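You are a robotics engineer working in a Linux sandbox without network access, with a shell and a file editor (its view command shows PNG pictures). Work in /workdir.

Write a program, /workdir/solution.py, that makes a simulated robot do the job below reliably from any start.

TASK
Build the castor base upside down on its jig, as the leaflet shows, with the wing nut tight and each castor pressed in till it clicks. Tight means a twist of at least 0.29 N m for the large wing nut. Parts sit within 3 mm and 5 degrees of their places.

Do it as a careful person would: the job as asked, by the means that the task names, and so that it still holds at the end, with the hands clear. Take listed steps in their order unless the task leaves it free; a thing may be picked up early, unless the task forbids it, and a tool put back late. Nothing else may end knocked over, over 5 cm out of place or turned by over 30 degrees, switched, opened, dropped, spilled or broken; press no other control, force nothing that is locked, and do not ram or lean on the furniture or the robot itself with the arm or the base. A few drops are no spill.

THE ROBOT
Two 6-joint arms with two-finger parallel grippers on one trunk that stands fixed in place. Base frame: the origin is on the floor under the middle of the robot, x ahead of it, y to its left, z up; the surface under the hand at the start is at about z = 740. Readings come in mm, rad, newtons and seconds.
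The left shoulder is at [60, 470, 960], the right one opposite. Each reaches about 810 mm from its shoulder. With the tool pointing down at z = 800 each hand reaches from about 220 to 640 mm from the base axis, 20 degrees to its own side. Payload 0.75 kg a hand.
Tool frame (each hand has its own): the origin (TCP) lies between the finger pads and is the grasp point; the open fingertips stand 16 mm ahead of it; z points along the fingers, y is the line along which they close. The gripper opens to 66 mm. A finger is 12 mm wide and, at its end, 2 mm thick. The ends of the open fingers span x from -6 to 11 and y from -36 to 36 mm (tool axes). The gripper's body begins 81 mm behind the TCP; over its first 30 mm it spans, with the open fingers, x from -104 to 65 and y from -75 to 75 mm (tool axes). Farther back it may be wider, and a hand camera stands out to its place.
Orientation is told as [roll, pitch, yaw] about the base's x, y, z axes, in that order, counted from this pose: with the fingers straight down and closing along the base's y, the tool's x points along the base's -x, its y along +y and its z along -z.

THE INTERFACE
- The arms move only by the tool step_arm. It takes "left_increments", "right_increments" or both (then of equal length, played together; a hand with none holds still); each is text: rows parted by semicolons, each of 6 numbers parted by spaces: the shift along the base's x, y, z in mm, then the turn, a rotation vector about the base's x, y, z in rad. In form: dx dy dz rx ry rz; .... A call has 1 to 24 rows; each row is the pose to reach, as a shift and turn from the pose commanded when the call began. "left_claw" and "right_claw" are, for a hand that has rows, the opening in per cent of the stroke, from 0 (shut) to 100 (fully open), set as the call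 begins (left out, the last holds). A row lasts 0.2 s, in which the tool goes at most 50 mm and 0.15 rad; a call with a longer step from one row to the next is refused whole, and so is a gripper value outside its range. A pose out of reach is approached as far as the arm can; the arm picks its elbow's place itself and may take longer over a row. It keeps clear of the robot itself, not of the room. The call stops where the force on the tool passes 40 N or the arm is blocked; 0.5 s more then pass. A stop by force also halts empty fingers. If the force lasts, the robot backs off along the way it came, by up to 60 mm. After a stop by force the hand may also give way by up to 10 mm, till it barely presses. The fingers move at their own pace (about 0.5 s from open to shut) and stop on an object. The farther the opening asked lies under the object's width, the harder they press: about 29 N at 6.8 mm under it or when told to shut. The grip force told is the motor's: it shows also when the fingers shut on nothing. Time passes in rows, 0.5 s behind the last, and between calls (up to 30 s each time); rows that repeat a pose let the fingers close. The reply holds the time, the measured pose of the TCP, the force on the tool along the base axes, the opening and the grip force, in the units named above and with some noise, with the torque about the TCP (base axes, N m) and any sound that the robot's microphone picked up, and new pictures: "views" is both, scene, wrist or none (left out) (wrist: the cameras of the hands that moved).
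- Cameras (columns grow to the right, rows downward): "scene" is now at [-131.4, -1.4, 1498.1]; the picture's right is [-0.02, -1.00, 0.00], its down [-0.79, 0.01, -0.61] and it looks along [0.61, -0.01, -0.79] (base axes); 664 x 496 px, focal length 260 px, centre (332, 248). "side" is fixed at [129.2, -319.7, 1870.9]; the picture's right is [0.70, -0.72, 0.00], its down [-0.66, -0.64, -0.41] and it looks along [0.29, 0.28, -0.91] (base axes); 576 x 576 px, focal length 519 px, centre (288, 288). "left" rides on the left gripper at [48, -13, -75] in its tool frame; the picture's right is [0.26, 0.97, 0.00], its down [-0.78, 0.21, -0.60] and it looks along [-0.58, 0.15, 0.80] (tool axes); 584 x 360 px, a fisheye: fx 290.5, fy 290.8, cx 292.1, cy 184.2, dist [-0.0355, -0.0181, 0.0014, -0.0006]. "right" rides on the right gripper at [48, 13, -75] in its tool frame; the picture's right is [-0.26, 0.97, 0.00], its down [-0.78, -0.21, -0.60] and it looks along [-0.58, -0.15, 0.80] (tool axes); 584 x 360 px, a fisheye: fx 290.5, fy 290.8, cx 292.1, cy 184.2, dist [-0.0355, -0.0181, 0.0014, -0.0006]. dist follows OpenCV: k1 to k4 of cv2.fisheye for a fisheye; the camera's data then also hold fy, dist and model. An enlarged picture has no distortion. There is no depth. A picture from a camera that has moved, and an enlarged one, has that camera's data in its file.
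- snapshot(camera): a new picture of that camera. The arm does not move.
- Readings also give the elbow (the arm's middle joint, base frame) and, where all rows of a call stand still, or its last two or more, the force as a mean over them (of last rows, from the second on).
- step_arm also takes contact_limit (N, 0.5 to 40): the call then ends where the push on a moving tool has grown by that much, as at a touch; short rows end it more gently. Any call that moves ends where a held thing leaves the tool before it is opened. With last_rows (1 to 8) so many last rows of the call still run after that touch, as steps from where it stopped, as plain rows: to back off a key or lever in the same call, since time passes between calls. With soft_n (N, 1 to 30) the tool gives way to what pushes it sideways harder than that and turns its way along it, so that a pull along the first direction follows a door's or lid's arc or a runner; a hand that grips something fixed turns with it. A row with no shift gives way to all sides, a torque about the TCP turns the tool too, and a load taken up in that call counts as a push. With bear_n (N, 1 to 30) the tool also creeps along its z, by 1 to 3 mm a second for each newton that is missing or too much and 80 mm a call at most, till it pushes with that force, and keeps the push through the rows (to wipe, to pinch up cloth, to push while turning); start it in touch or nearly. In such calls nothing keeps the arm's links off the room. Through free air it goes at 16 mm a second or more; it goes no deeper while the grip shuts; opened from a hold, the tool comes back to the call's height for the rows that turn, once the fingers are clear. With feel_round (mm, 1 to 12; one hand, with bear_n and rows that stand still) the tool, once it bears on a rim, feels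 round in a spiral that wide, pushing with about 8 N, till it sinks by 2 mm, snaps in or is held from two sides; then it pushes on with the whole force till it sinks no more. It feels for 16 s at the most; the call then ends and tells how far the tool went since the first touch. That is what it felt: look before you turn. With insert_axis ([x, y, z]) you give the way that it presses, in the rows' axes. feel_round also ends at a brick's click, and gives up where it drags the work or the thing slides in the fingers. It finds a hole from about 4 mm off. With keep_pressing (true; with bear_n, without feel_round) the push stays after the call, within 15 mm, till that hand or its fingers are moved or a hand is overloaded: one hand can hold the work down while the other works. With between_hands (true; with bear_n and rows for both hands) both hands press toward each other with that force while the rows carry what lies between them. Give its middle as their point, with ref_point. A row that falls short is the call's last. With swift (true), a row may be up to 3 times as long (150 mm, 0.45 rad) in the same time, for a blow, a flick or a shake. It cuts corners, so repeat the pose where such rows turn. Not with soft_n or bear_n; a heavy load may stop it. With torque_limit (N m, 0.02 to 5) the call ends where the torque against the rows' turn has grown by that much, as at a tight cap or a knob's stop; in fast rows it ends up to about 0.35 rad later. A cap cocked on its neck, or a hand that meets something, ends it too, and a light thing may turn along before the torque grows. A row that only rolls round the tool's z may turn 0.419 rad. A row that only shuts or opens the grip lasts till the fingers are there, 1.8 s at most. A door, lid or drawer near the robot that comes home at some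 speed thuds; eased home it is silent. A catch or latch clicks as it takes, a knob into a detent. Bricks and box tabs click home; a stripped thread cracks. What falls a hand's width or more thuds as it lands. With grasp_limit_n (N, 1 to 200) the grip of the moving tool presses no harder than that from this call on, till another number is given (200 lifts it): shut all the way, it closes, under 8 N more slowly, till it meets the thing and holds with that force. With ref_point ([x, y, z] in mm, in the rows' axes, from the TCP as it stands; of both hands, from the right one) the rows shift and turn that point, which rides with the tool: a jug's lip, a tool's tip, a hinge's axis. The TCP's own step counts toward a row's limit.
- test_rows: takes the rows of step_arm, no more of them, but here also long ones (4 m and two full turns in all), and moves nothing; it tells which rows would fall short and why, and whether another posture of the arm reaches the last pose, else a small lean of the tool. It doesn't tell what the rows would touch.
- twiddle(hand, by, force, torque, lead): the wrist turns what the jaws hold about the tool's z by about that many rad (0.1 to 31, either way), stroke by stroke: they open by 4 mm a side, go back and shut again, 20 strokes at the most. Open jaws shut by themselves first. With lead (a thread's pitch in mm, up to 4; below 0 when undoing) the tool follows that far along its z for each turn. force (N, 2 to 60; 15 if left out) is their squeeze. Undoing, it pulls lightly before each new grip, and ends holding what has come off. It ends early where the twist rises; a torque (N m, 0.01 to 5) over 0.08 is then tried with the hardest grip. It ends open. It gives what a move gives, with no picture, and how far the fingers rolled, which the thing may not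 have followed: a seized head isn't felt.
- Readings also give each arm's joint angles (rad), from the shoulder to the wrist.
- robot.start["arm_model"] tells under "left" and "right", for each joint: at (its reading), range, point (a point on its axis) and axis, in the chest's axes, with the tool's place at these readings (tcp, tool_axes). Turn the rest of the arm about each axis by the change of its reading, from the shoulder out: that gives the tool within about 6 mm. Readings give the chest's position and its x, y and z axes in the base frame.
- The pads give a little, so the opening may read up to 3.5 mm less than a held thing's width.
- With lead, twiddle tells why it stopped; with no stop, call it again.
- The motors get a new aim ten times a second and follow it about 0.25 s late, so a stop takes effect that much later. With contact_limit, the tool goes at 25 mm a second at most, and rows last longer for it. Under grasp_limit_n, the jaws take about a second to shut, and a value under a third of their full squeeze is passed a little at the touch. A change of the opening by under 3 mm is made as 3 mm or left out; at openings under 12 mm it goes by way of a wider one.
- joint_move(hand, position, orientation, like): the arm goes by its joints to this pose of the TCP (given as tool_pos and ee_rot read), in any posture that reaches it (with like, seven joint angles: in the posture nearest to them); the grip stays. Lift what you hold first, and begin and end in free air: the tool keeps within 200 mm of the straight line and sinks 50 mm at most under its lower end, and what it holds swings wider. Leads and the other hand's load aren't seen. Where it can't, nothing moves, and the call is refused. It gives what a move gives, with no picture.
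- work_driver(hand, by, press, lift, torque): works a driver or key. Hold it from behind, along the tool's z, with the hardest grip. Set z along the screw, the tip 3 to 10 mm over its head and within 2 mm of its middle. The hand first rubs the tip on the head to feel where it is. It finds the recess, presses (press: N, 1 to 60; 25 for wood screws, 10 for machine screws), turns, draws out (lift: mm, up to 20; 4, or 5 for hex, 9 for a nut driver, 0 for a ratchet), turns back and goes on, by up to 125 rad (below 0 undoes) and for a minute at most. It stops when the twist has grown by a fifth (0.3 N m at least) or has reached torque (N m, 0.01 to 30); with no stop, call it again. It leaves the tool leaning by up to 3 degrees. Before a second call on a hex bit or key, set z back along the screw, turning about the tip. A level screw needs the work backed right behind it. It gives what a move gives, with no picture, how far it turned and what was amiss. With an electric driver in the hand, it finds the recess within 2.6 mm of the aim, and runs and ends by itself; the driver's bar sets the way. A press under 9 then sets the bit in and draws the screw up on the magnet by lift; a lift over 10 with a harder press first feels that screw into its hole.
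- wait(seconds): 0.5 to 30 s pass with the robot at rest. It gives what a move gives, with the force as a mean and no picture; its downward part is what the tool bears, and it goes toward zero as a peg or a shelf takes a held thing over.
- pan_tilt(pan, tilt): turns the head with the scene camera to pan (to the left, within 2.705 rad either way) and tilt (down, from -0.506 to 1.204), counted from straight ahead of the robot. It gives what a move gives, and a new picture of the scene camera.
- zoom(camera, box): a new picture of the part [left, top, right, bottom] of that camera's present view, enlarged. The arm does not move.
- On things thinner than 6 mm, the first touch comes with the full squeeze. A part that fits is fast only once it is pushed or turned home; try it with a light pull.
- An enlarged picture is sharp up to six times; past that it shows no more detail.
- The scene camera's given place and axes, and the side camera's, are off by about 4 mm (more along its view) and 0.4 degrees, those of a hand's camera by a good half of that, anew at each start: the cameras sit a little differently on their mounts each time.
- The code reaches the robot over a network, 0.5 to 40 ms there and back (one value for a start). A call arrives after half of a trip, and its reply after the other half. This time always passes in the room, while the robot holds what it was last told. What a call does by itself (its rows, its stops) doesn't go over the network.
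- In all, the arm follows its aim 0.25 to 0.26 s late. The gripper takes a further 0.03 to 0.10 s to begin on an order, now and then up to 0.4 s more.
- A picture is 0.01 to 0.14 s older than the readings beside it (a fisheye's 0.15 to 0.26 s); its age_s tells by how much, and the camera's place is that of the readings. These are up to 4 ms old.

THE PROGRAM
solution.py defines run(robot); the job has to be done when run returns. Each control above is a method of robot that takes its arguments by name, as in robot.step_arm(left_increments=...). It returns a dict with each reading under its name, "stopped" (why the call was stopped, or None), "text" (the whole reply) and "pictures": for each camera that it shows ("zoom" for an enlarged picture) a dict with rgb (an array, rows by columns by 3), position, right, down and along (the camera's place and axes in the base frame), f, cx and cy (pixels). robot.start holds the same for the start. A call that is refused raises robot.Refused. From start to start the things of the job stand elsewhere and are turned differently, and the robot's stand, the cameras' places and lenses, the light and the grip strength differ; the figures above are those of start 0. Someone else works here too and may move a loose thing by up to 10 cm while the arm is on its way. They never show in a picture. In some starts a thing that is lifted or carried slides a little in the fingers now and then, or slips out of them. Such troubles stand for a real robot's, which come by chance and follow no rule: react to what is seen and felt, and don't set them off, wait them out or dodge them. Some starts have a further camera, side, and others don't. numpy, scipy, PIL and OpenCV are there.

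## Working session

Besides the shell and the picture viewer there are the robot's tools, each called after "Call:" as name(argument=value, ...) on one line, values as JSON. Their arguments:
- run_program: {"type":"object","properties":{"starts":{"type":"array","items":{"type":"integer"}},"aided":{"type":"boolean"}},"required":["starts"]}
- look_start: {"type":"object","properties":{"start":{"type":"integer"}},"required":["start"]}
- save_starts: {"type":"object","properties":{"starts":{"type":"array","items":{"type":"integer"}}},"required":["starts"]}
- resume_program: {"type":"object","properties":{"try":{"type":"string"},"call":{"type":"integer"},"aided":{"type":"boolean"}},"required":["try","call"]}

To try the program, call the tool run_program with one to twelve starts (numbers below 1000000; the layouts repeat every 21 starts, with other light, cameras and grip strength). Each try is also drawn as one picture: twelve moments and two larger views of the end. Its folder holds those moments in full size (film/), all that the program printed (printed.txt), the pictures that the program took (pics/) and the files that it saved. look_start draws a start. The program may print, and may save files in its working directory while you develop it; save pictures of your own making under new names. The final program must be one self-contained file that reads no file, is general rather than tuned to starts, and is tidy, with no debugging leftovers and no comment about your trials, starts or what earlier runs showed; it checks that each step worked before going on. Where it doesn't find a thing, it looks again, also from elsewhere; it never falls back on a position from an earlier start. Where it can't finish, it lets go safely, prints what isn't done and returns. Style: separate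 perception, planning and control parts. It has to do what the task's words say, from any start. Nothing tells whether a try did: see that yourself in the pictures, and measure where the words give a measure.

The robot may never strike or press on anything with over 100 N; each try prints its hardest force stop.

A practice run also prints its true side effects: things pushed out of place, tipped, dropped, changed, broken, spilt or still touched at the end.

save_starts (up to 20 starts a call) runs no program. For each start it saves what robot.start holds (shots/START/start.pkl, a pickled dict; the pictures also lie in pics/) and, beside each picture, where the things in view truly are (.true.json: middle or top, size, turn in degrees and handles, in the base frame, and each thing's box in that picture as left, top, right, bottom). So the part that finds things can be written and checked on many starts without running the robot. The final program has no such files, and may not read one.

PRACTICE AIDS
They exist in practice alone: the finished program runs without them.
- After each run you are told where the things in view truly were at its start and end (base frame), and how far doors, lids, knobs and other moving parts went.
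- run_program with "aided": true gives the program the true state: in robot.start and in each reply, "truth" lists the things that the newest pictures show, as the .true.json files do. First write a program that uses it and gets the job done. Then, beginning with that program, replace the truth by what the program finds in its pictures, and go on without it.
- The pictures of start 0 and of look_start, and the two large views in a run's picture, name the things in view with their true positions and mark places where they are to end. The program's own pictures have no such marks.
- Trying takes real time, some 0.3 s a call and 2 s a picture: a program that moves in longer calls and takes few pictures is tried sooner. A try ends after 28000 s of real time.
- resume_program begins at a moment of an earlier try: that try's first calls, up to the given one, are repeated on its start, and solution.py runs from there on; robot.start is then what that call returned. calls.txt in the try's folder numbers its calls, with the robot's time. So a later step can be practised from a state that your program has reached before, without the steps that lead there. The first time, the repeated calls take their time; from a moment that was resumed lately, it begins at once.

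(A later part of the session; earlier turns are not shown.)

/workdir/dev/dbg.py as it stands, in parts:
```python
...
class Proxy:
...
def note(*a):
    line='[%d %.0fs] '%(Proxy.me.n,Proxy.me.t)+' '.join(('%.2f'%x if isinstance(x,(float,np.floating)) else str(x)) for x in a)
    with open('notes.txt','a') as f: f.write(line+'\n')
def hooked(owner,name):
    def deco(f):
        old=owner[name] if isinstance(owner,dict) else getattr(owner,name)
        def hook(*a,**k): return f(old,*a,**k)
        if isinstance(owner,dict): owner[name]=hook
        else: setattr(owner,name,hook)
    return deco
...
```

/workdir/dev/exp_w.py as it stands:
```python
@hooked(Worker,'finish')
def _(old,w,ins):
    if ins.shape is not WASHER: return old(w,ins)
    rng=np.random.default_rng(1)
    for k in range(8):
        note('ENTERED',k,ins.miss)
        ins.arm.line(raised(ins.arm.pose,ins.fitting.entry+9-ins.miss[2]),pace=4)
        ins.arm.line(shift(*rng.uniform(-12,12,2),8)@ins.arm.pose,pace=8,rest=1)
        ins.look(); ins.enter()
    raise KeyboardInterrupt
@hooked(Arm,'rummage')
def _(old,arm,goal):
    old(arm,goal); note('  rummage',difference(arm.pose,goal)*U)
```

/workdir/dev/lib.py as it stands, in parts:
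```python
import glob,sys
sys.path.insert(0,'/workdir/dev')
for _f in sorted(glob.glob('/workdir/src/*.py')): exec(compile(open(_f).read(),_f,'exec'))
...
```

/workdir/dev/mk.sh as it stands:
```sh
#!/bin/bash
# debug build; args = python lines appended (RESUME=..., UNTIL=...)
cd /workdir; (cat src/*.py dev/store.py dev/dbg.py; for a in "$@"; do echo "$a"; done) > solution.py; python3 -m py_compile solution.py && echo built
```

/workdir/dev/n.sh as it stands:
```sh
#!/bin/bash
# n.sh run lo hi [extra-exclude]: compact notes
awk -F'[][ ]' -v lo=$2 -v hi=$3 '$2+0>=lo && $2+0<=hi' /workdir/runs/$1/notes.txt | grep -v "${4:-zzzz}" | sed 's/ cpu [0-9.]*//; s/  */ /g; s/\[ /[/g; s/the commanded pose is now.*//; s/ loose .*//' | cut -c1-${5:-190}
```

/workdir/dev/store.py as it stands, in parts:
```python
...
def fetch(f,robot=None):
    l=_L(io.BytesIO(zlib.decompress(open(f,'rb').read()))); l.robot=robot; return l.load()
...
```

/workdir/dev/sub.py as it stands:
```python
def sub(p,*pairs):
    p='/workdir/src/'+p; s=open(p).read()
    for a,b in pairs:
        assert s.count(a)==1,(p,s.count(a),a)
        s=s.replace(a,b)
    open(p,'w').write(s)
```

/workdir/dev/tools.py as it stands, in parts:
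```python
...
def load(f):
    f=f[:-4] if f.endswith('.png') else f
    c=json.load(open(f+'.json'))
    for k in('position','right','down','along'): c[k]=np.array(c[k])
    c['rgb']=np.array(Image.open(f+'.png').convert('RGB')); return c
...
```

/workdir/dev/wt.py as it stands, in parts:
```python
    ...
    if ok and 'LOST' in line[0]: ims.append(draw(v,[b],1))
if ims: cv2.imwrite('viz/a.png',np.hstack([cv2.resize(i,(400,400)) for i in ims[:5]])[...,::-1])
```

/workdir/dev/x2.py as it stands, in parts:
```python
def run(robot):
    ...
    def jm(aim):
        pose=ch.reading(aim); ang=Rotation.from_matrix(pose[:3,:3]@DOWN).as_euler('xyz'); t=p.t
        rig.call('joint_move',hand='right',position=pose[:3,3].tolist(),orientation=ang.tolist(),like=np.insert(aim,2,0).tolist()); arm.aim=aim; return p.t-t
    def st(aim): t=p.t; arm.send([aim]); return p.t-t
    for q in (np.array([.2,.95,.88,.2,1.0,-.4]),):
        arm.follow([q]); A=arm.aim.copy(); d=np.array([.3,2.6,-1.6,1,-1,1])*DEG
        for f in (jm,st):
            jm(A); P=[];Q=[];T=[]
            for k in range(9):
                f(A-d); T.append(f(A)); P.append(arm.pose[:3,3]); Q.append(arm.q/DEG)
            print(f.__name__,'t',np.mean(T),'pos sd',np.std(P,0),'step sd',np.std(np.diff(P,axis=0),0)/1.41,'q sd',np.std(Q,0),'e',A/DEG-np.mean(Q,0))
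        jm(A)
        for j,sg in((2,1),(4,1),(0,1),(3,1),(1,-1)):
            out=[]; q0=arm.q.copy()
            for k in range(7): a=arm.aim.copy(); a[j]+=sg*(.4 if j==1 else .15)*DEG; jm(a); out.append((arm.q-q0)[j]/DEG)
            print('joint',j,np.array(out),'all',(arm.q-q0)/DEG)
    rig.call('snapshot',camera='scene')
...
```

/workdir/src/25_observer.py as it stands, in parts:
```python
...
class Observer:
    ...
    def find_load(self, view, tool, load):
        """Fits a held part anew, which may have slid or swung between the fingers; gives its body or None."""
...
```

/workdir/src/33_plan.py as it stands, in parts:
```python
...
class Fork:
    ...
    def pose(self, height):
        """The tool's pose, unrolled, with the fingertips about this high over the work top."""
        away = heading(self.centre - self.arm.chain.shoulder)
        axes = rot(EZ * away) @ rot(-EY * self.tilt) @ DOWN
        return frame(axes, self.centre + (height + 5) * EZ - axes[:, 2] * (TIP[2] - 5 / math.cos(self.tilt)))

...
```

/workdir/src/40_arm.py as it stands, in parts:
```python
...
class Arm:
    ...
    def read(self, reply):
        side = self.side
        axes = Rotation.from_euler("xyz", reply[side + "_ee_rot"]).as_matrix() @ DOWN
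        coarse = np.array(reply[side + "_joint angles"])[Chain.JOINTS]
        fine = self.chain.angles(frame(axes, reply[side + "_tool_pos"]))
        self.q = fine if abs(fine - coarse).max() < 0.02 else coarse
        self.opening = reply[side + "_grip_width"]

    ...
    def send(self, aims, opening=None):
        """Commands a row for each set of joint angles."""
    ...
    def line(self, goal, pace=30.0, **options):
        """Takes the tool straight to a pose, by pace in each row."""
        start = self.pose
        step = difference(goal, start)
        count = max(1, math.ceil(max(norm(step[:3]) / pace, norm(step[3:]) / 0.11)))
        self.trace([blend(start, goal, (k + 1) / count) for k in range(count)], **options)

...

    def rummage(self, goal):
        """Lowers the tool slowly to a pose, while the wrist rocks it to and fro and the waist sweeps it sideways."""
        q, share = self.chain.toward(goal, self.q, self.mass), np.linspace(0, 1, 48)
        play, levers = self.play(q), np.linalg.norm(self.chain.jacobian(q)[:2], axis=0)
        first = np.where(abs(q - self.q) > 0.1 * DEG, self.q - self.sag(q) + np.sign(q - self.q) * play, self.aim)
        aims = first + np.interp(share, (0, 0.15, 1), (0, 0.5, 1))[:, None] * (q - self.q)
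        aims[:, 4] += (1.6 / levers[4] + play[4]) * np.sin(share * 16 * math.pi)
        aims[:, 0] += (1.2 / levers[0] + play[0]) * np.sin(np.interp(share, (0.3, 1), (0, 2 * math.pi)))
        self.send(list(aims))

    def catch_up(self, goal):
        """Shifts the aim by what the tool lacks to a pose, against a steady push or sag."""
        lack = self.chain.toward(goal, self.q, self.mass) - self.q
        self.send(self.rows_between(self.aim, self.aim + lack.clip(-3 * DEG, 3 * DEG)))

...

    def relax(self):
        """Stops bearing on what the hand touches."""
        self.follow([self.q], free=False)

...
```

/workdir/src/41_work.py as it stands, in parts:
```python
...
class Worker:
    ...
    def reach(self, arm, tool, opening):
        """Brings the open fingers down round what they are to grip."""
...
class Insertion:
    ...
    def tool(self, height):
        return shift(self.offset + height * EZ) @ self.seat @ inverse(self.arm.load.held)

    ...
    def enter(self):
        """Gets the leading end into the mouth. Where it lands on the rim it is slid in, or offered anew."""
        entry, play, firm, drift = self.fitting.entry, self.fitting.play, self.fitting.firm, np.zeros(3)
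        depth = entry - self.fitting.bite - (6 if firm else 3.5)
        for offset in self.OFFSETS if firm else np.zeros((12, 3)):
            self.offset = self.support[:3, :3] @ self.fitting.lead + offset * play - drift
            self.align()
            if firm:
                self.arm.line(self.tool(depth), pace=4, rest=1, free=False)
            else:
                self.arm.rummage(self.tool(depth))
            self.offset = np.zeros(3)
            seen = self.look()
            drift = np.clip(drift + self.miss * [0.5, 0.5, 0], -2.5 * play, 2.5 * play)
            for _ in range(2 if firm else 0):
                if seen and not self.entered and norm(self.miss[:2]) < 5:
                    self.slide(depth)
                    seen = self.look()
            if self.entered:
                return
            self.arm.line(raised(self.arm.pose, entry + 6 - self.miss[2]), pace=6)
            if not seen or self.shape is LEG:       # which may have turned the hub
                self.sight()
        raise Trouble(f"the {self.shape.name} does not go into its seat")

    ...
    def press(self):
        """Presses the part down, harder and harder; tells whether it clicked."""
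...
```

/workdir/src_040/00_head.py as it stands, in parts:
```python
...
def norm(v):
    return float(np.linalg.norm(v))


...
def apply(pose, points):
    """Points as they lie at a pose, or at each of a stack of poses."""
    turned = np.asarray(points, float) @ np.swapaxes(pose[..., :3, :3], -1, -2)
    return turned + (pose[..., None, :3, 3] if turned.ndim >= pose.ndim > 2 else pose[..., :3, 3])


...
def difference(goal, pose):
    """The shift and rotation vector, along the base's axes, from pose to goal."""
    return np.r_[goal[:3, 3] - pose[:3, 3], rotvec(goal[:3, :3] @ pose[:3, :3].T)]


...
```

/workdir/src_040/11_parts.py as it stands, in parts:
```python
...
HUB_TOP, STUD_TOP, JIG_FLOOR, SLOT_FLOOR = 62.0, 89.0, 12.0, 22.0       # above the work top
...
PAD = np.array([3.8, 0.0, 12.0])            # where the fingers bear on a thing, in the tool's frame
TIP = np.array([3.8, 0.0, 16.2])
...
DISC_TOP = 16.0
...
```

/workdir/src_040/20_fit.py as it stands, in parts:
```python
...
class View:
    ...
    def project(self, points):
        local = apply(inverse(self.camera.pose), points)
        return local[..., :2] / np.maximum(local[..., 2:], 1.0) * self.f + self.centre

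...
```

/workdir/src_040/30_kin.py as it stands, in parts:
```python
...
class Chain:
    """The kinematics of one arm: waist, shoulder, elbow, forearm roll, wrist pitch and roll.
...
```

Call:
resume_program(try="040_start27", call=411)

```text
start 27: the program ran to its end; ended at 428 s after 0 calls; force stops 0; side effects: none; picture: runs/042_start27/film.png
truly, at the start (base frame, mm): stool leg middle [329.0, 413.0, 760.0], turned 88.0 degrees; castor bush middle [535.0, -264.0, 752.0], turned 53.0 degrees; stool leg middle [282.0, 213.0, 760.0], turned -91.0 degrees; castor bush middle [478.0, -359.0, 752.0], turned 115.0 degrees; stool leg middle [445.0, 321.0, 760.0], turned 78.0 degrees; castor bush middle [461.0, -242.0, 752.0], turned 27.0 degrees; stool leg middle [541.0, 403.0, 760.0], turned 91.0 degrees; castor bush middle [707.0, -170.0, 752.0], turned 5.0 degrees; stool leg middle [666.0, 295.0, 760.0], turned -140.0 degrees; castor bush middle [559.0, -114.0, 764.0], turned -171.0 degrees; clamp disc middle [665.0, -250.0, 748.0], turned -90.0 degrees; clamp washer middle [330.0, -250.0, 763.0], turned -90.0 degrees; stool castor middle [300.0, -455.0, 761.0], turned -95.0 degrees; stool castor middle [379.0, -219.0, 761.0], turned -6.0 degrees; stool castor middle [484.0, -501.0, 761.0], turned 66.0 degrees; stool castor middle [560.0, -458.0, 761.0], turned 50.0 degrees
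truly, at the end (base frame, mm): stool leg middle [379.0, -4.0, 782.0], turned -171.0 degrees; castor bush middle [535.0, -264.0, 752.0], turned 53.0 degrees; stool leg middle [476.0, -106.0, 782.0], turned -102.0 degrees; castor bush middle [478.0, -359.0, 752.0], turned 115.0 degrees; stool leg middle [607.0, -46.0, 782.0], turned -30.0 degrees; castor bush middle [461.0, -242.0, 752.0], turned 27.0 degrees; stool leg middle [590.0, 98.0, 782.0], turned 42.0 degrees; castor bush middle [707.0, -170.0, 752.0], turned 5.0 degrees; stool leg middle [447.0, 125.0, 782.0], turned 116.0 degrees; castor bush middle [391.0, -504.0, 752.0], turned 20.0 degrees; clamp disc middle [500.0, 15.0, 810.0], turned -66.0 degrees; clamp washer middle [330.0, -250.0, 763.0], turned -90.0 degrees; stool castor middle [300.0, -455.0, 761.0], turned -95.0 degrees; stool castor middle [379.0, -219.0, 761.0], turned -6.0 degrees; stool castor middle [484.0, -501.0, 761.0], turned 66.0 degrees; stool castor middle [560.0, -458.0, 761.0], turned 50.0 degrees
```

```bash
cd /workdir; dev/n.sh 042_start27 411 950 "find_\|sync" 150 | head -120
```

```text
[411 428s] END
```

```bash
cd /workdir && dev/mk.sh "$(cat dev/exp_w.py)" "RESUME='/workdir/runs/040_start27/st/0411.pkl'" "AFTER=lambda j:setattr(j,'troubles',0)" "UNTIL=lambda j:j.troubles>0 or Proxy.me.n>430"
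```

```text
built
```

Call:
resume_program(try="040_start27", call=411)

```text
start 27: the program ran to its end; ended at 656 s after 166 calls; force stops 0; side effects: sb washer is still touched; picture: runs/043_start27/film.png
truly, at the start (base frame, mm): stool leg middle [329.0, 413.0, 760.0], turned 88.0 degrees; castor bush middle [535.0, -264.0, 752.0], turned 53.0 degrees; stool leg middle [282.0, 213.0, 760.0], turned -91.0 degrees; castor bush middle [478.0, -359.0, 752.0], turned 115.0 degrees; stool leg middle [445.0, 321.0, 760.0], turned 78.0 degrees; castor bush middle [461.0, -242.0, 752.0], turned 27.0 degrees; stool leg middle [541.0, 403.0, 760.0], turned 91.0 degrees; castor bush middle [707.0, -170.0, 752.0], turned 5.0 degrees; stool leg middle [666.0, 295.0, 760.0], turned -140.0 degrees; castor bush middle [559.0, -114.0, 764.0], turned -171.0 degrees; clamp disc middle [665.0, -250.0, 748.0], turned -90.0 degrees; clamp washer middle [330.0, -250.0, 763.0], turned -90.0 degrees; stool castor middle [300.0, -455.0, 761.0], turned -95.0 degrees; stool castor middle [379.0, -219.0, 761.0], turned -6.0 degrees; stool castor middle [484.0, -501.0, 761.0], turned 66.0 degrees; stool castor middle [560.0, -458.0, 761.0], turned 50.0 degrees
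truly, at the end (base frame, mm): stool leg middle [379.0, -3.0, 782.0], turned -171.0 degrees; castor bush middle [535.0, -264.0, 752.0], turned 53.0 degrees; stool leg middle [476.0, -105.0, 782.0], turned -102.0 degrees; castor bush middle [478.0, -359.0, 752.0], turned 115.0 degrees; stool leg middle [607.0, -45.0, 782.0], turned -30.0 degrees; castor bush middle [461.0, -242.0, 752.0], turned 27.0 degrees; stool leg middle [591.0, 98.0, 782.0], turned 42.0 degrees; castor bush middle [707.0, -170.0, 752.0], turned 5.0 degrees; stool leg middle [447.0, 126.0, 782.0], turned 116.0 degrees; castor bush middle [391.0, -504.0, 752.0], turned 20.0 degrees; clamp disc middle [501.0, 16.0, 810.0], turned -67.0 degrees; clamp washer middle [501.0, 17.0, 838.0], turned 126.0 degrees; stool castor middle [300.0, -455.0, 761.0], turned -95.0 degrees; stool castor middle [380.0, -207.0, 761.0], turned -16.0 degrees; stool castor middle [484.0, -501.0, 761.0], turned 66.0 degrees; stool castor middle [560.0, -458.0, 761.0], turned 50.0 degrees
Trying again: the washer does not go into its seat.
```

```bash
cd /workdir; dev/n.sh 043_start27 411 950 "find_\|sync" 150 | head -120
```

```text
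[411 428s] MOVE right washer [344.3 -247.7 763.1] cost 4.6 
[415 432s] refine washer s0.79 n105 d[-4.4 -3.6 0.7 -0. 1. 0. ] 
[417 436s] refine washer s0.85 n78 d[0.7 2.4 -1.3 1.1 -0.2 -0. ] 
[417 436s] seated_slot None
[423 442s] grasp 50 tilt 23 q [0.62 0.64 1.71 0.08 1.24 0.07] miss [1.8 -1.7 -1. -0.1 0.5 -0.2] width 28.8 of 30.0 F [-2.8 -1.1 7.4]
[424 443s] lift [-0.2 0.7 30.1 0.5 -0. 0.8] res 5.93
[428 451s] look miss [1.5 2.9 21.4] rot [0.6 0.1 0. ] F [0.2 1.4 -1.2] w 28.8 m 151
[433 454s] look miss [0.2 0.4 12.7] rot [-0. 0.2 -0.1] F [-0.6 -0.6 -1.5] w 28.8 m 146
[435 465s] rummage [1.5 1.3 5.7 0.5 -0.5 -0.2]
[436 465s] look miss [0.8 0.8 10.9] rot [0.3 -0.3 -0.2] F [1.2 0.7 12. ] w 28.8 m 148
[444 471s] look miss [0.4 -0.3 15.1] rot [-0.2 -0.2 -0.2] F [-4.4 -4.2 -0.2] w 28.8 m 142
[446 482s] rummage [1.6 1.4 5.5 0.6 -0.4 0.1]
[447 482s] look miss [1. 0.9 11.1] rot [0.3 -0.2 0.2] F [-5.1 -5.1 8.6] w 28.8 m 150
[453 486s] look miss [-0. 0.3 14.5] rot [-0.7 0.4 0.4] F [1.3 2.4 -0.7] w 28.8 m 142
[455 496s] rummage [0.5 1.4 8.4 0.6 -0.4 -0.3]
[456 496s] look miss [-0.1 0.3 14.4] rot [0.2 -0.3 -0.3] F [5.8 5.2 0.1] w 28.8 m 145
[464 502s] look miss [-0.3 0.1 14.8] rot [-0.3 -0.2 -0. ] F [2.6 2.8 0. ] w 28.8 m 141
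[466 513s] rummage [1.9 1. 5.8 0.9 -0.7 -0.1]
[467 513s] look miss [0.9 0.3 11.2] rot [0.7 -0.4 -0.1] F [-0.4 -0.4 7.7] w 28.8 m 148
[475 518s] look miss [-0.1 0.7 15. ] rot [0.3 -0.2 0.3] F [2.7 2.9 -0.2] w 28.8 m 142
[478 520s] look miss [0.2 0.1 14.7] rot [0.1 0.1 -0.2] F [1.4 0.3 -0.9] w 28.8 m 141
[480 531s] rummage [1.8 1.5 5.9 0.8 -0.4 -0.3]
[481 531s] look miss [0.6 0.9 11.3] rot [0.7 -0.4 -0.3] F [1. -0.6 10.3] w 28.8 m 149
[489 536s] look miss [0.1 -1.1 15. ] rot [-0.4 -0.4 -0.1] F [-3.5 -3.4 -1.2] w 28.8 m 137
[492 538s] look miss [0.2 0.2 16. ] rot [-0.1 -0.3 -0. ] F [-4. -3.7 0.1] w 28.8 m 140
[494 549s] rummage [2.6 2.4 5.8 0.9 -0.6 -0.3]
[495 549s] look miss [0.9 0.7 11.4] rot [1.2 -0.8 -0.3] F [-0.1 -1.1 10.1] w 28.8 m 149
[500 552s] look miss [1.1 -0.5 15.1] rot [0. 0.3 0. ] F [-4.9 -4.6 0. ] w 28.8 m 140
[506 556s] look miss [2.1 0.6 17. ] rot [0.2 -0. -0.1] F [2.2 2.2 0.8] w 28.8 m 144
[510 558s] look miss [-0.4 0.3 14.5] rot [-0.4 0.3 0.2] F [0.3 0.6 0.5] w 28.8 m 139
[512 569s] rummage [2.3 2.5 5.6 0.9 -0.4 -0.4]
[513 569s] look miss [0.6 1. 11.4] rot [1.1 -0.6 -0.4] F [-4.3 -5.3 9.1] w 28.8 m 149
[521 575s] look miss [0.8 0.3 16.9] rot [-0.5 -0. -0.1] F [0.5 -0.2 -1. ] w 28.8 m 141
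[527 579s] look miss [-0.4 0.9 15.5] rot [-0.4 0.3 -0.2] F [-2.8 -2.3 -1.7] w 28.8 m 140
[531 581s] look miss [0.3 0.2 14.8] rot [-0.4 0.2 0.1] F [3.3 3.2 0.5] w 28.8 m 140
[533 592s] rummage [4.3 0.9 5.9 1. -0.6 -0.1]
[534 592s] look miss [2.3 -0.1 11.5] rot [0.7 -0.5 -0.1] F [4.3 2.9 9.1] w 28.8 m 149
[541 596s] look miss [0.2 -0.5 14.6] rot [0.1 0.3 0.2] F [1.4 0.4 -0.7] w 28.8 m 139
[543 607s] rummage [3. 0.7 5.8 1. -0.6 -0.5]
[544 607s] look miss [1.1 -0.7 11.5] rot [1.1 -0.6 -0.5] F [1.3 0.3 8.8] w 28.8 m 146
[552 613s] look miss [-0.3 -0.3 13.6] rot [-0.3 -0.1 0.1] F [-2.3 -3. -0.9] w 28.8 m 139
[554 624s] rummage [2.8 3.1 6.3 1.1 -0.5 -0.5]
[555 624s] look miss [1.4 2. 11.6] rot [1.2 -0.7 -0.4] F [-0.6 -1.2 7. ] w 28.8 m 153
[560 627s] look miss [-0.2 -0.1 15.1] rot [-0.4 0.1 -0.4] F [4.3 2.7 -1. ] w 28.8 m 139
[562 638s] rummage [1.8 2.2 5.6 0.9 -0.4 -0.4]
[563 638s] look miss [0.2 1.1 11.6] rot [1. -0.5 -0.4] F [0. 0.6 9.1] w 28.8 m 149
[567 640s] look miss [-0.5 -0.8 12.1] rot [-0.5 0.1 0.2] F [-6.7 -5.3 0.6] w 28.8 m 137
[573 644s] look miss [-0.4 0.1 14.5] rot [-0.4 0.3 0.2] F [-0.7 0.3 -1.4] w 28.8 m 139
[575 655s] rummage [1.7 2.2 6.2 0.9 -0.3 -0.5]
[576 655s] look miss [0.2 1. 11.6] rot [1.1 -0.3 -0.5] F [3.1 0.1 9.9] w 28.8 m 148
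[577 656s] TROUBLE Trouble the washer does not go into its seat ['fit_one', 'carry_out', '_', 'carry_out', 'seat', 'enter']
[577 656s] END
```

```bash
cd /workdir && cat > dev/wz.py <<'E'
import sys; sys.path.insert(0,'/workdir/dev')
from lib import *
class R: pass
ims=[]
for a in sys.argv[2:]:
    o,v,(tool,load)=fetch(f'runs/{sys.argv[1]}/o/{int(a):04d}_find_load.pkl',R())
    b=o.find_load(v,tool,load); c=v.project(b.centre); r=24*v.f/norm(b.centre-v.camera.pose[:3,3])
    M=np.array([[1,0,-c[0]+r],[0,1,-c[1]+r]])*225/r
    im=cv2.warpAffine(v.rgb,M,(450,450),flags=cv2.INTER_CUBIC); im=(255*(im/255.)**.7).astype(np.uint8)
    cv2.putText(im,a,(3,14),0,.5,(255,255,0)); ims.append(im)
while len(ims)%4: ims.append(ims[0]*0)
cv2.imwrite('viz/a.png',np.vstack([np.hstack(ims[i:i+4]) for i in range(0,len(ims),4)])[...,::-1])
print(difference(load.held,np.eye(4))*U,apply(load.held,np.zeros(3)),TIP,PAD,STUD_TOP,HUB_TOP,DISC_TOP)
E
python3 dev/wz.py 043_start27 433 436 447 456 467 481 495 513 534 544 555 576; for r in 040_start23 040_start25 039_start20 039_start85 039_start73 038_start52 038_start53 038_start64 038_start70; do awk '/MOVE.*washer/{p=1;print FILENAME} /FITTED washer/{p=0} p&&/look miss|grasp|release/' runs/$r/notes.txt | sed 's/  */ /g; s/\[ /[/g' | cut -c1-110 | tail -5; done
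```

```text
[  3.024  -2.438  12.383 -40.241 146.856  -9.64 ] [ 3.024 -2.438 12.383] [ 3.8  0.  16.2] [ 3.8  0.  12. ] 89.0 62.0 16.0
[386 445s] look miss [-1. 2.5 26. ] rot [-0.7 -0.8 0.2] F [-0.6 -1. -0.8] w 28.9 m 108
[393 450s] look miss [0. 0.2 15.7] rot [-0.6 -0.3 0. ] F [0.6 -0.1 -0.4] w 28.9 m 130
[395 452s] look miss [0.4 0.1 7.7] rot [0.2 -0.7 -0.1] F [-1. -0.2 5.5] w 28.9 m 147
[396 453s] release [498.1 -32.8 818.6] off [0.4 0.1 7.8 -0.1 -0.1 0.2] tilt 24 q [0.73 0.82 1.1 0.18 0.85 -0.4
[400 456s] find_released washer s0.78 n105 d[-0.5 0.4 0.1 0.2 -0.1 -0. ] cpu 0.1
[487 577s] look miss [-0.5 -0.7 14.9] rot [-1. -0.4 0.2] F [-4.3 -3.2 -1.2] w 28.8 m 133
[491 580s] look miss [0.1 -0. 14.5] rot [-0.3 -0.1 -0. ] F [0.4 1. 0.7] w 28.8 m 132
[493 581s] look miss [-0.4 -0.2 7.8] rot [-0.1 -0.2 -0.1] F [1.3 1.9 0.9] w 28.8 m 147
[494 582s] release [546.9 -34.6 817.6] off [-0.5 -0.3 7.5 0. 0.1 -0.1] tilt 24 q [0.72 0.96 0.84 0.07 0.92 -0.
[498 585s] find_released washer s0.76 n105 d[-0.4 0.2 0.8 0.2 -0.2 -0. ] cpu 0.1
[481 560s] look miss [-2.1 -1. 24.3] rot [0.3 -0.4 -0.1] F [-3.5 -3.4 -0.7] w 28.6 m 121
[487 564s] look miss [-0.2 -0.2 14. ] rot [0.1 -0.1 -0.2] F [1.1 -0.2 -0.5] w 28.6 m 135
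[489 565s] look miss [-0.1 0. 5.6] rot [0.2 -0.2 0. ] F [2. 0.8 4. ] w 28.6 m 145
[490 566s] release [506.6 -88.7 818.2] off [0.3 0.3 7.1 -0. 0. -0.1] tilt 6 q [0.71 0.89 0.91 0.02 1.27 -2.77]
[494 570s] find_released washer s0.84 n77 d[0.5 0.3 0.7 -0.1 -0.3 0. ] cpu 0.1
[457 528s] look miss [-0.2 -0.6 22.4] rot [0. 0.5 -0.1] F [1.9 0.5 0.4] w 28.8 m 120
[462 532s] look miss [0. -0. 15.] rot [0.2 0.3 0.1] F [-4.9 -3.9 -1.5] w 28.8 m 130
[464 533s] look miss [0.5 0.4 6.2] rot [0.2 0. 0.1] F [0.7 1.7 11.7] w 28.8 m 143
[465 534s] release [498.9 -89. 818.3] off [0.3 0. 7. -0. -0. 0.1] tilt 8 q [0.73 0.86 0.97 -0. 1.14 -0.09] F [
[469 537s] find_released washer s0.74 n98 d[0.1 -0.2 0.4 0.4 -0.7 0. ] cpu 0.1
[515 566s] look miss [-0.6 0.8 27.5] rot [-0.5 -0.6 0.1] F [-1. -0.9 -0.3] w 28.8 m 117
[519 569s] look miss [-0.5 -0.1 13.8] rot [-0.2 -0.1 -0.1] F [0.5 1.1 0.7] w 28.8 m 141
[521 570s] look miss [-0.1 -0.1 6.5] rot [-0.1 -0.4 -0. ] F [-2.7 -2.1 5.8] w 28.8 m 156
[522 571s] release [507.7 -82.5 818.2] off [-0.1 -0.1 6.5 0.2 -0.1 0.1] tilt 16 q [0.69 0.79 1.12 0.06 1. -0.2
[526 575s] find_released washer s0.76 n104 d[-0.2 0. -0.3 0.1 -0.1 -0. ] cpu 0.1
[493 553s] look miss [0.1 -0.7 15.9] rot [-0.3 0.3 -0. ] F [2. 1.2 -1.4] w 28.8 m 131
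[499 557s] look miss [-0.4 -0.1 15.2] rot [-0.1 0.4 0.1] F [-0.4 -0.6 -1.1] w 28.8 m 133
[501 558s] look miss [-0.2 -0.7 6.7] rot [0.1 -0.1 0.1] F [0.2 0.4 4. ] w 28.8 m 150
[502 559s] release [506.7 -81.8 818.4] off [-0.5 -0.5 7.1 -0.2 0.3 0.2] tilt 17 q [0.69 0.78 1.14 0.07 0.98 -0
[506 563s] find_released washer s0.77 n104 d[-0.5 -0.6 -0. 0.2 -0.3 -0. ] cpu 0.1
[623 732s] look miss [-1.5 0.2 23.7] rot [0. 0.1 0. ] F [-1.4 -1.6 -1.2] w 28.3 m 131
[628 736s] look miss [0.1 0. 15.1] rot [-0.3 -0. -0.2] F [-2.4 -1.9 -1.4] w 28.3 m 141
[630 737s] look miss [-0.4 0. 5.8] rot [-0.2 -0. 0. ] F [0.9 0.6 4.5] w 28.1 m 159
[631 738s] release [495.1 -133.8 818.3] off [-0.3 0.3 6.7 -0.1 0.1 -0. ] tilt 8 q [0.7 0.78 1.13 -0.13 1.15 0.
[635 742s] find_released washer s0.75 n102 d[0.1 0.4 0.4 -0.3 -0.5 0. ] cpu 0.1
[628 669s] look miss [-1.4 -0.5 24. ] rot [-0.3 0.6 -0.1] F [-4.2 -4.3 -0.6] w 28.0 m 124
[633 673s] look miss [0.4 -0.1 13.4] rot [0.2 0.1 -0.2] F [-2.1 -1.6 -0.8] w 28.0 m 136
[635 674s] look miss [0. -0.2 5.6] rot [-0. 0.4 -0.2] F [-2.2 -3.5 5.2] w 28.0 m 151
[636 675s] release [499. -89.2 818.1] off [0.6 -0.1 6. 0. 0.1 0. ] tilt 8 q [0.73 0.86 0.98 0. 1.14 -0.14] F [
[640 678s] find_released washer s0.72 n101 d[0.1 -0.5 0.1 0.4 -0.7 -0. ] cpu 0.1
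[536 603s] look miss [-2.2 0.9 25.5] rot [-0.2 -0.8 0.2] F [0.7 0.8 0.6] w 28.1 m 122
[543 608s] look miss [-0.1 0. 15.1] rot [-0.3 0.4 0. ] F [2.4 2. -0.8] w 28.1 m 138
[545 609s] look miss [-0.3 -0.4 6.7] rot [-0.2 0.1 0.1] F [1. 2.1 7.4] w 28.1 m 155
[546 610s] release [505. -84.4 818.4] off [-0.2 -0.4 6.8 0.1 0.3 0.3] tilt 16 q [0.7 0.79 1.13 0.05 0.99 -0.3 
[550 614s] find_released washer s0.75 n103 d[-0.7 -0.4 0.2 0.2 -0.3 -0. ] cpu 0.1
```

View /workdir/viz/a.png

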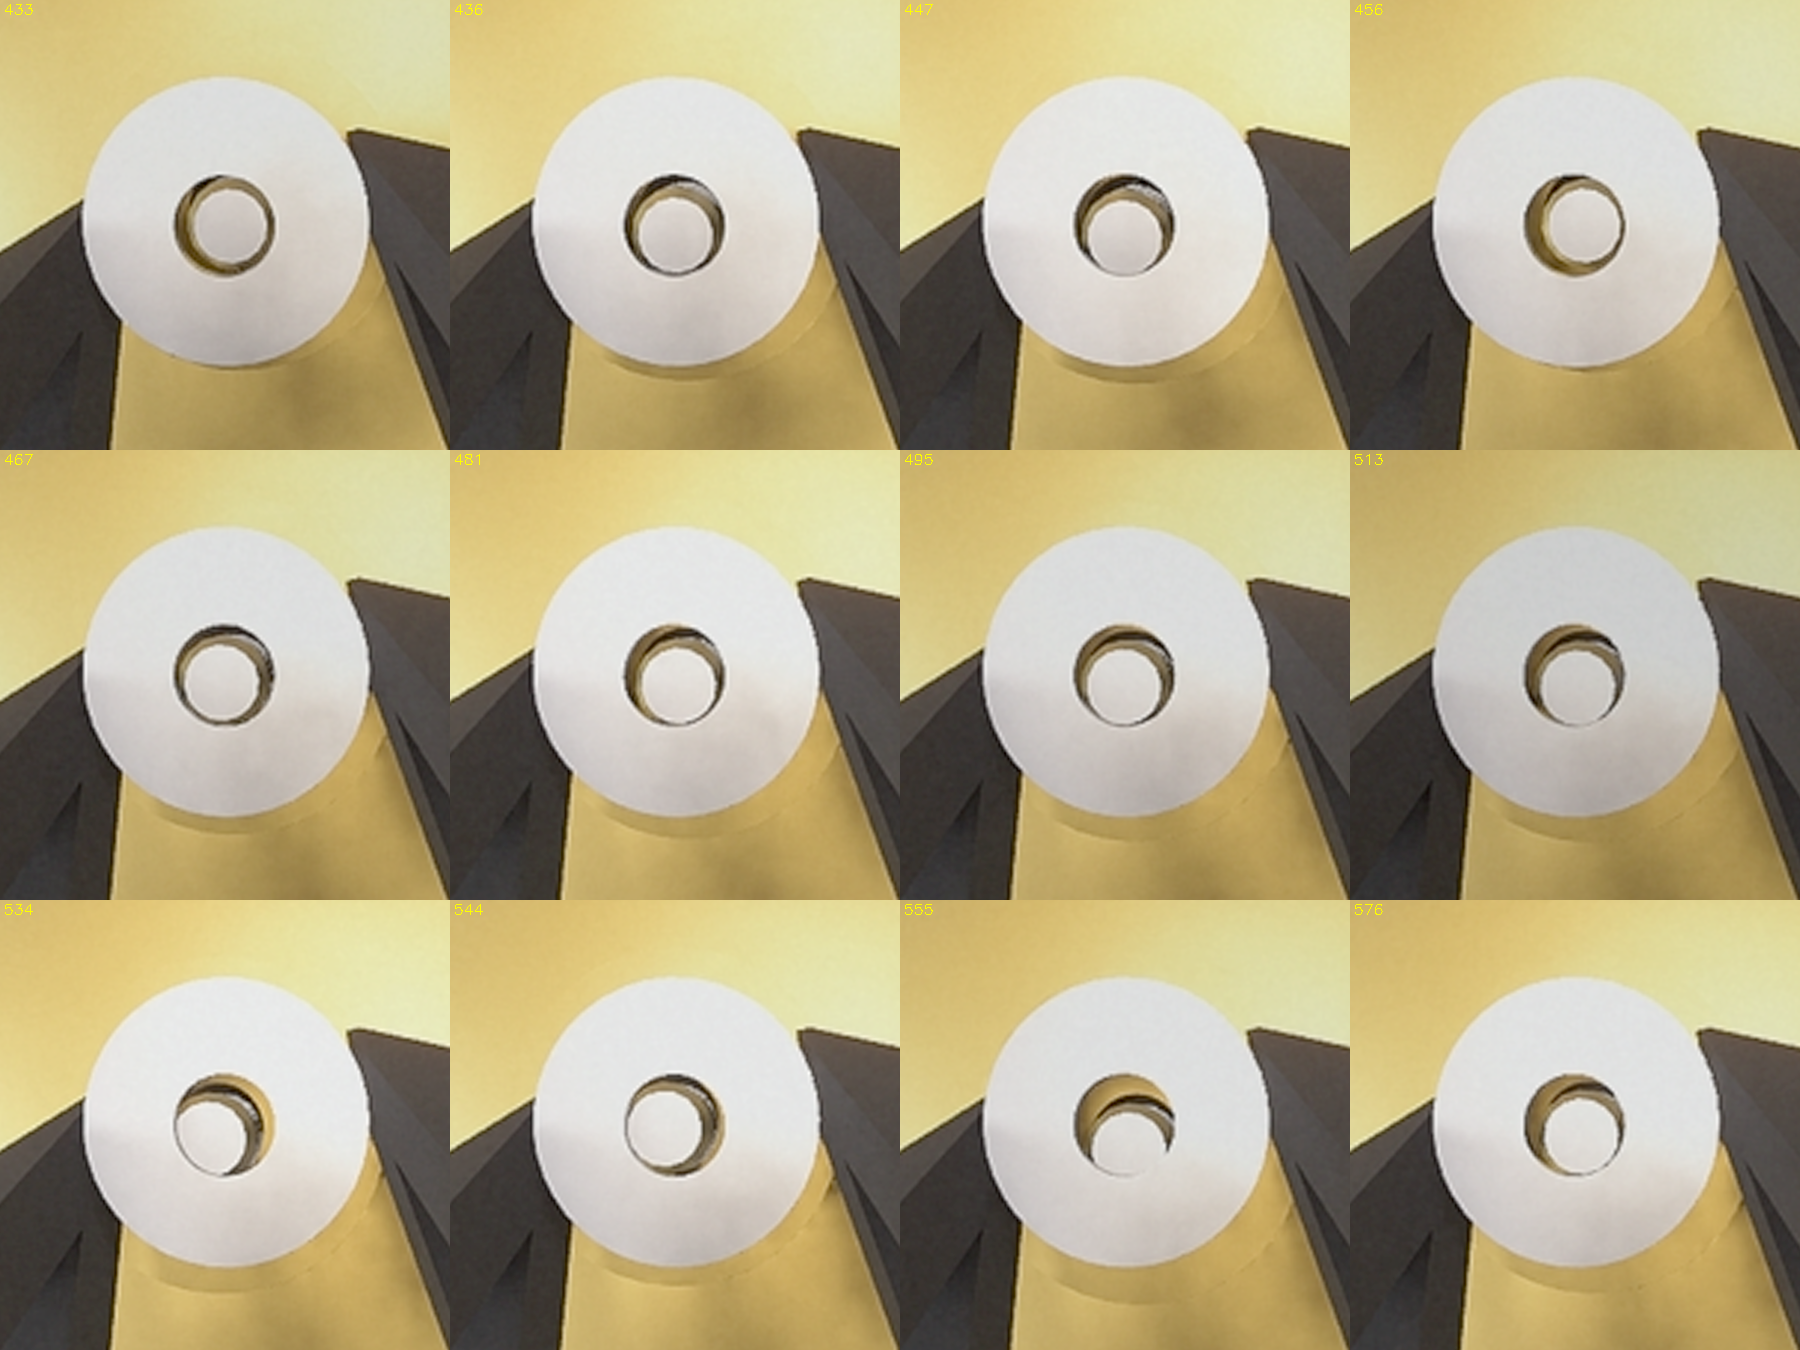

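```bash
cd /workdir && python3 - <<'E'
import sys,re; sys.path.insert(0,'/workdir/dev')
from sub import sub
s=open('src/40_arm.py').read()
a=s.index('    def rummage'); b=s.index('    def catch_up')
s=s[:a]+s[b:]; open('src/40_arm.py','w').write(s)
sub('40_arm.py',('''    def relax(self):''','''    def rock(self, reach):
        """Rocks the fingertips to and fro with the wrist, four times and more and more, up to reach."""
        share = np.linspace(0, 1, 49)[1:]
        angles = (reach * (0.3 + 0.7 * share) / Chain.HAND + self.PLAY[4]) * np.sin(share * 8 * math.pi)
        self.send(list(self.aim + np.outer(angles, np.eye(6)[4])))

    def relax(self):'''))
sub('41_work.py',('''        depth = entry - self.fitting.bite - (6 if firm else 3.5)
''','''        depth = entry - self.fitting.bite - (6 if firm else 2)
'''),('''            if firm:
                self.arm.line(self.tool(depth), pace=4, rest=1, free=False)
            else:
                self.arm.rummage(self.tool(depth))
            self.offset = np.zeros(3)
''','''            self.arm.line(self.tool(depth), pace=4, rest=1, free=False)
            self.offset = np.zeros(3)
            if not firm and not self.entered:
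                self.arm.press(self.tool(entry - 0.5), self.tip, 3)
                self.arm.rock(4)
'''))
s=open('dev/exp_w.py').read()
s=s[:s.index("@hooked(Arm,'rummage')")]+'''@hooked(Arm,'rock')
def _(old,arm,r):
    p=arm.pose; old(arm,r); note('  rock',difference(arm.pose,p)*U)
@hooked(Arm,'press')
def _(old,arm,goal,point,f):
    note('  landed',apply(arm.pose,point)-apply(goal,point)); old(arm,goal,point,f)
'''
open('dev/exp_w.py','w').write(s.replace("range(8)","range(9)").replace("        note('ENTERED',k,ins.miss)\n","        note('ENTERED',k,ins.miss)\n        if Proxy.me.n>560: break\n"))
E
sed -i 's/np.zeros((12, 3))/np.zeros((4, 3))/' src/41_work.py; dev/mk.sh "$(cat dev/exp_w.py)" "RESUME='/workdir/runs/040_start27/st/0411.pkl'" "AFTER=lambda j:setattr(j,'troubles',0)" "UNTIL=lambda j:j.troubles>0 or Proxy.me.n>430"; sed -i 's/np.zeros((4, 3))/np.zeros((12, 3))/' src/41_work.py
```

```text
built
```

Call:
resume_program(try="040_start27", call=411)

```text
start 27: the program ran to its end; ended at 525 s after 67 calls; force stops 0; side effects: sb washer is still touched; picture: runs/044_start27/film.png
truly, at the start (base frame, mm): stool leg middle [329.0, 413.0, 760.0], turned 88.0 degrees; castor bush middle [535.0, -264.0, 752.0], turned 53.0 degrees; stool leg middle [282.0, 213.0, 760.0], turned -91.0 degrees; castor bush middle [478.0, -359.0, 752.0], turned 115.0 degrees; stool leg middle [445.0, 321.0, 760.0], turned 78.0 degrees; castor bush middle [461.0, -242.0, 752.0], turned 27.0 degrees; stool leg middle [541.0, 403.0, 760.0], turned 91.0 degrees; castor bush middle [707.0, -170.0, 752.0], turned 5.0 degrees; stool leg middle [666.0, 295.0, 760.0], turned -140.0 degrees; castor bush middle [559.0, -114.0, 764.0], turned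 -171.0 degrees; clamp disc middle [665.0, -250.0, 748.0], turned -90.0 degrees; clamp washer middle [330.0, -250.0, 763.0], turned -90.0 degrees; stool castor middle [300.0, -455.0, 761.0], turned -95.0 degrees; stool castor middle [379.0, -219.0, 761.0], turned -6.0 degrees; stool castor middle [484.0, -501.0, 761.0], turned 66.0 degrees; stool castor middle [560.0, -458.0, 761.0], turned 50.0 degrees
truly, at the end (base frame, mm): stool leg middle [379.0, -4.0, 782.0], turned -171.0 degrees; castor bush middle [535.0, -264.0, 752.0], turned 53.0 degrees; stool leg middle [476.0, -106.0, 782.0], turned -102.0 degrees; castor bush middle [478.0, -359.0, 752.0], turned 115.0 degrees; stool leg middle [607.0, -46.0, 782.0], turned -30.0 degrees; castor bush middle [461.0, -242.0, 752.0], turned 27.0 degrees; stool leg middle [590.0, 98.0, 782.0], turned 42.0 degrees; castor bush middle [707.0, -170.0, 752.0], turned 5.0 degrees; stool leg middle [447.0, 125.0, 782.0], turned 116.0 degrees; castor bush middle [391.0, -504.0, 752.0], turned 20.0 degrees; clamp disc middle [499.0, 14.0, 810.0], turned -67.0 degrees; clamp washer middle [500.0, 14.0, 830.0], turned 110.0 degrees; stool castor middle [300.0, -455.0, 761.0], turned -95.0 degrees; stool castor middle [379.0, -211.0, 761.0], turned -9.0 degrees; stool castor middle [484.0, -501.0, 761.0], turned 66.0 degrees; stool castor middle [560.0, -458.0, 761.0], turned 50.0 degrees
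Trying again: the washer does not go into its seat.
```

```bash
cd /workdir; dev/n.sh 044_start27 424 950 "find_\|sync" 120 | sed 's/ w 28.*//' | head -120
```

```text
[425 444s] grasp 50 tilt 23 q [0.62 0.64 1.72 0.09 1.22 0.07] miss [2.1 -1.4 -0.7 -0.4 0.5 0.3] width 28.8 of 30.0 F [-5
[426 445s] lift [1.8 1.7 26.7 0.9 -0.5 1.1] res 5.94
[430 452s] look miss [3.7 -0.3 18.7] rot [0.3 -0.6 -0.2] F [8.2 7.2 -1.5]
[435 455s] look miss [-0.2 0.3 12.3] rot [-0.3 0.1 -0.1] F [4.2 2.3 -0.2]
[436 456s] landed [0.7 1.4 0.7]
[437 458s] press 3 tip [0.5 1.2 0.7] rot [-0. -0.6 -0.1] F [2. 2.5 5.2]
[439 468s] rock [1.8 -1. 0. 0. -0.2 0.2]
[440 468s] look miss [2.1 0.7 11.4] rot [-0.1 -0.7 0.1] F [5.9 5.9 5.8]
[446 472s] look miss [-0. -0.4 13. ] rot [-0.1 -0.2 0. ] F [4.9 5.2 -0.1]
[447 474s] landed [-0.3 1.3 0.9]
[448 475s] press 3 tip [-0.7 0.1 0.9] rot [-0.3 -0.3 0.4] F [-4.7 -4.3 2.3]
[450 486s] rock [2.7 -0.6 0. 0.1 -0. -0.7]
[451 486s] look miss [2.4 -0.3 11.6] rot [-0.2 -0.6 -0.2] F [-2. -2.5 4.1]
[459 491s] look miss [0.4 0.3 16.5] rot [-0.1 0.3 0.1] F [3.2 3.6 1.2]
[460 493s] landed [0.7 0.2 1. ]
[461 494s] press 3 tip [-0.3 -0.6 1.1] rot [0.2 -0.5 0.5] F [-3.4 -3.1 4.2]
[463 505s] rock [1.3 -0.2 -0.1 0.1 -0.3 -0.3]
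[464 505s] look miss [1.3 -0.2 11.4] rot [0.2 -0.8 0.2] F [4.2 3.8 6.2]
[472 511s] look miss [-0.5 -0.2 14.6] rot [0.2 -0.3 0.2] F [-3.3 -4.1 -1.1]
[473 512s] landed [-0. 0.7 1.1]
[474 513s] press 3 tip [-0.1 0.5 1. ] rot [-0.4 -0.2 0.4] F [-4.1 -3.2 2.2]
[476 524s] rock [1.6 -0.5 -0.1 0.2 -0.4 -0.4]
[477 524s] look miss [1.3 0.5 11.2] rot [-0.1 -0.6 -0.1] F [-0.1 1. 6.3]
[478 525s] TROUBLE Trouble the washer does not go into its seat ['fit_one', 'carry_out', '_', 'carry_out', 'seat', 'ente
[478 525s] END
```

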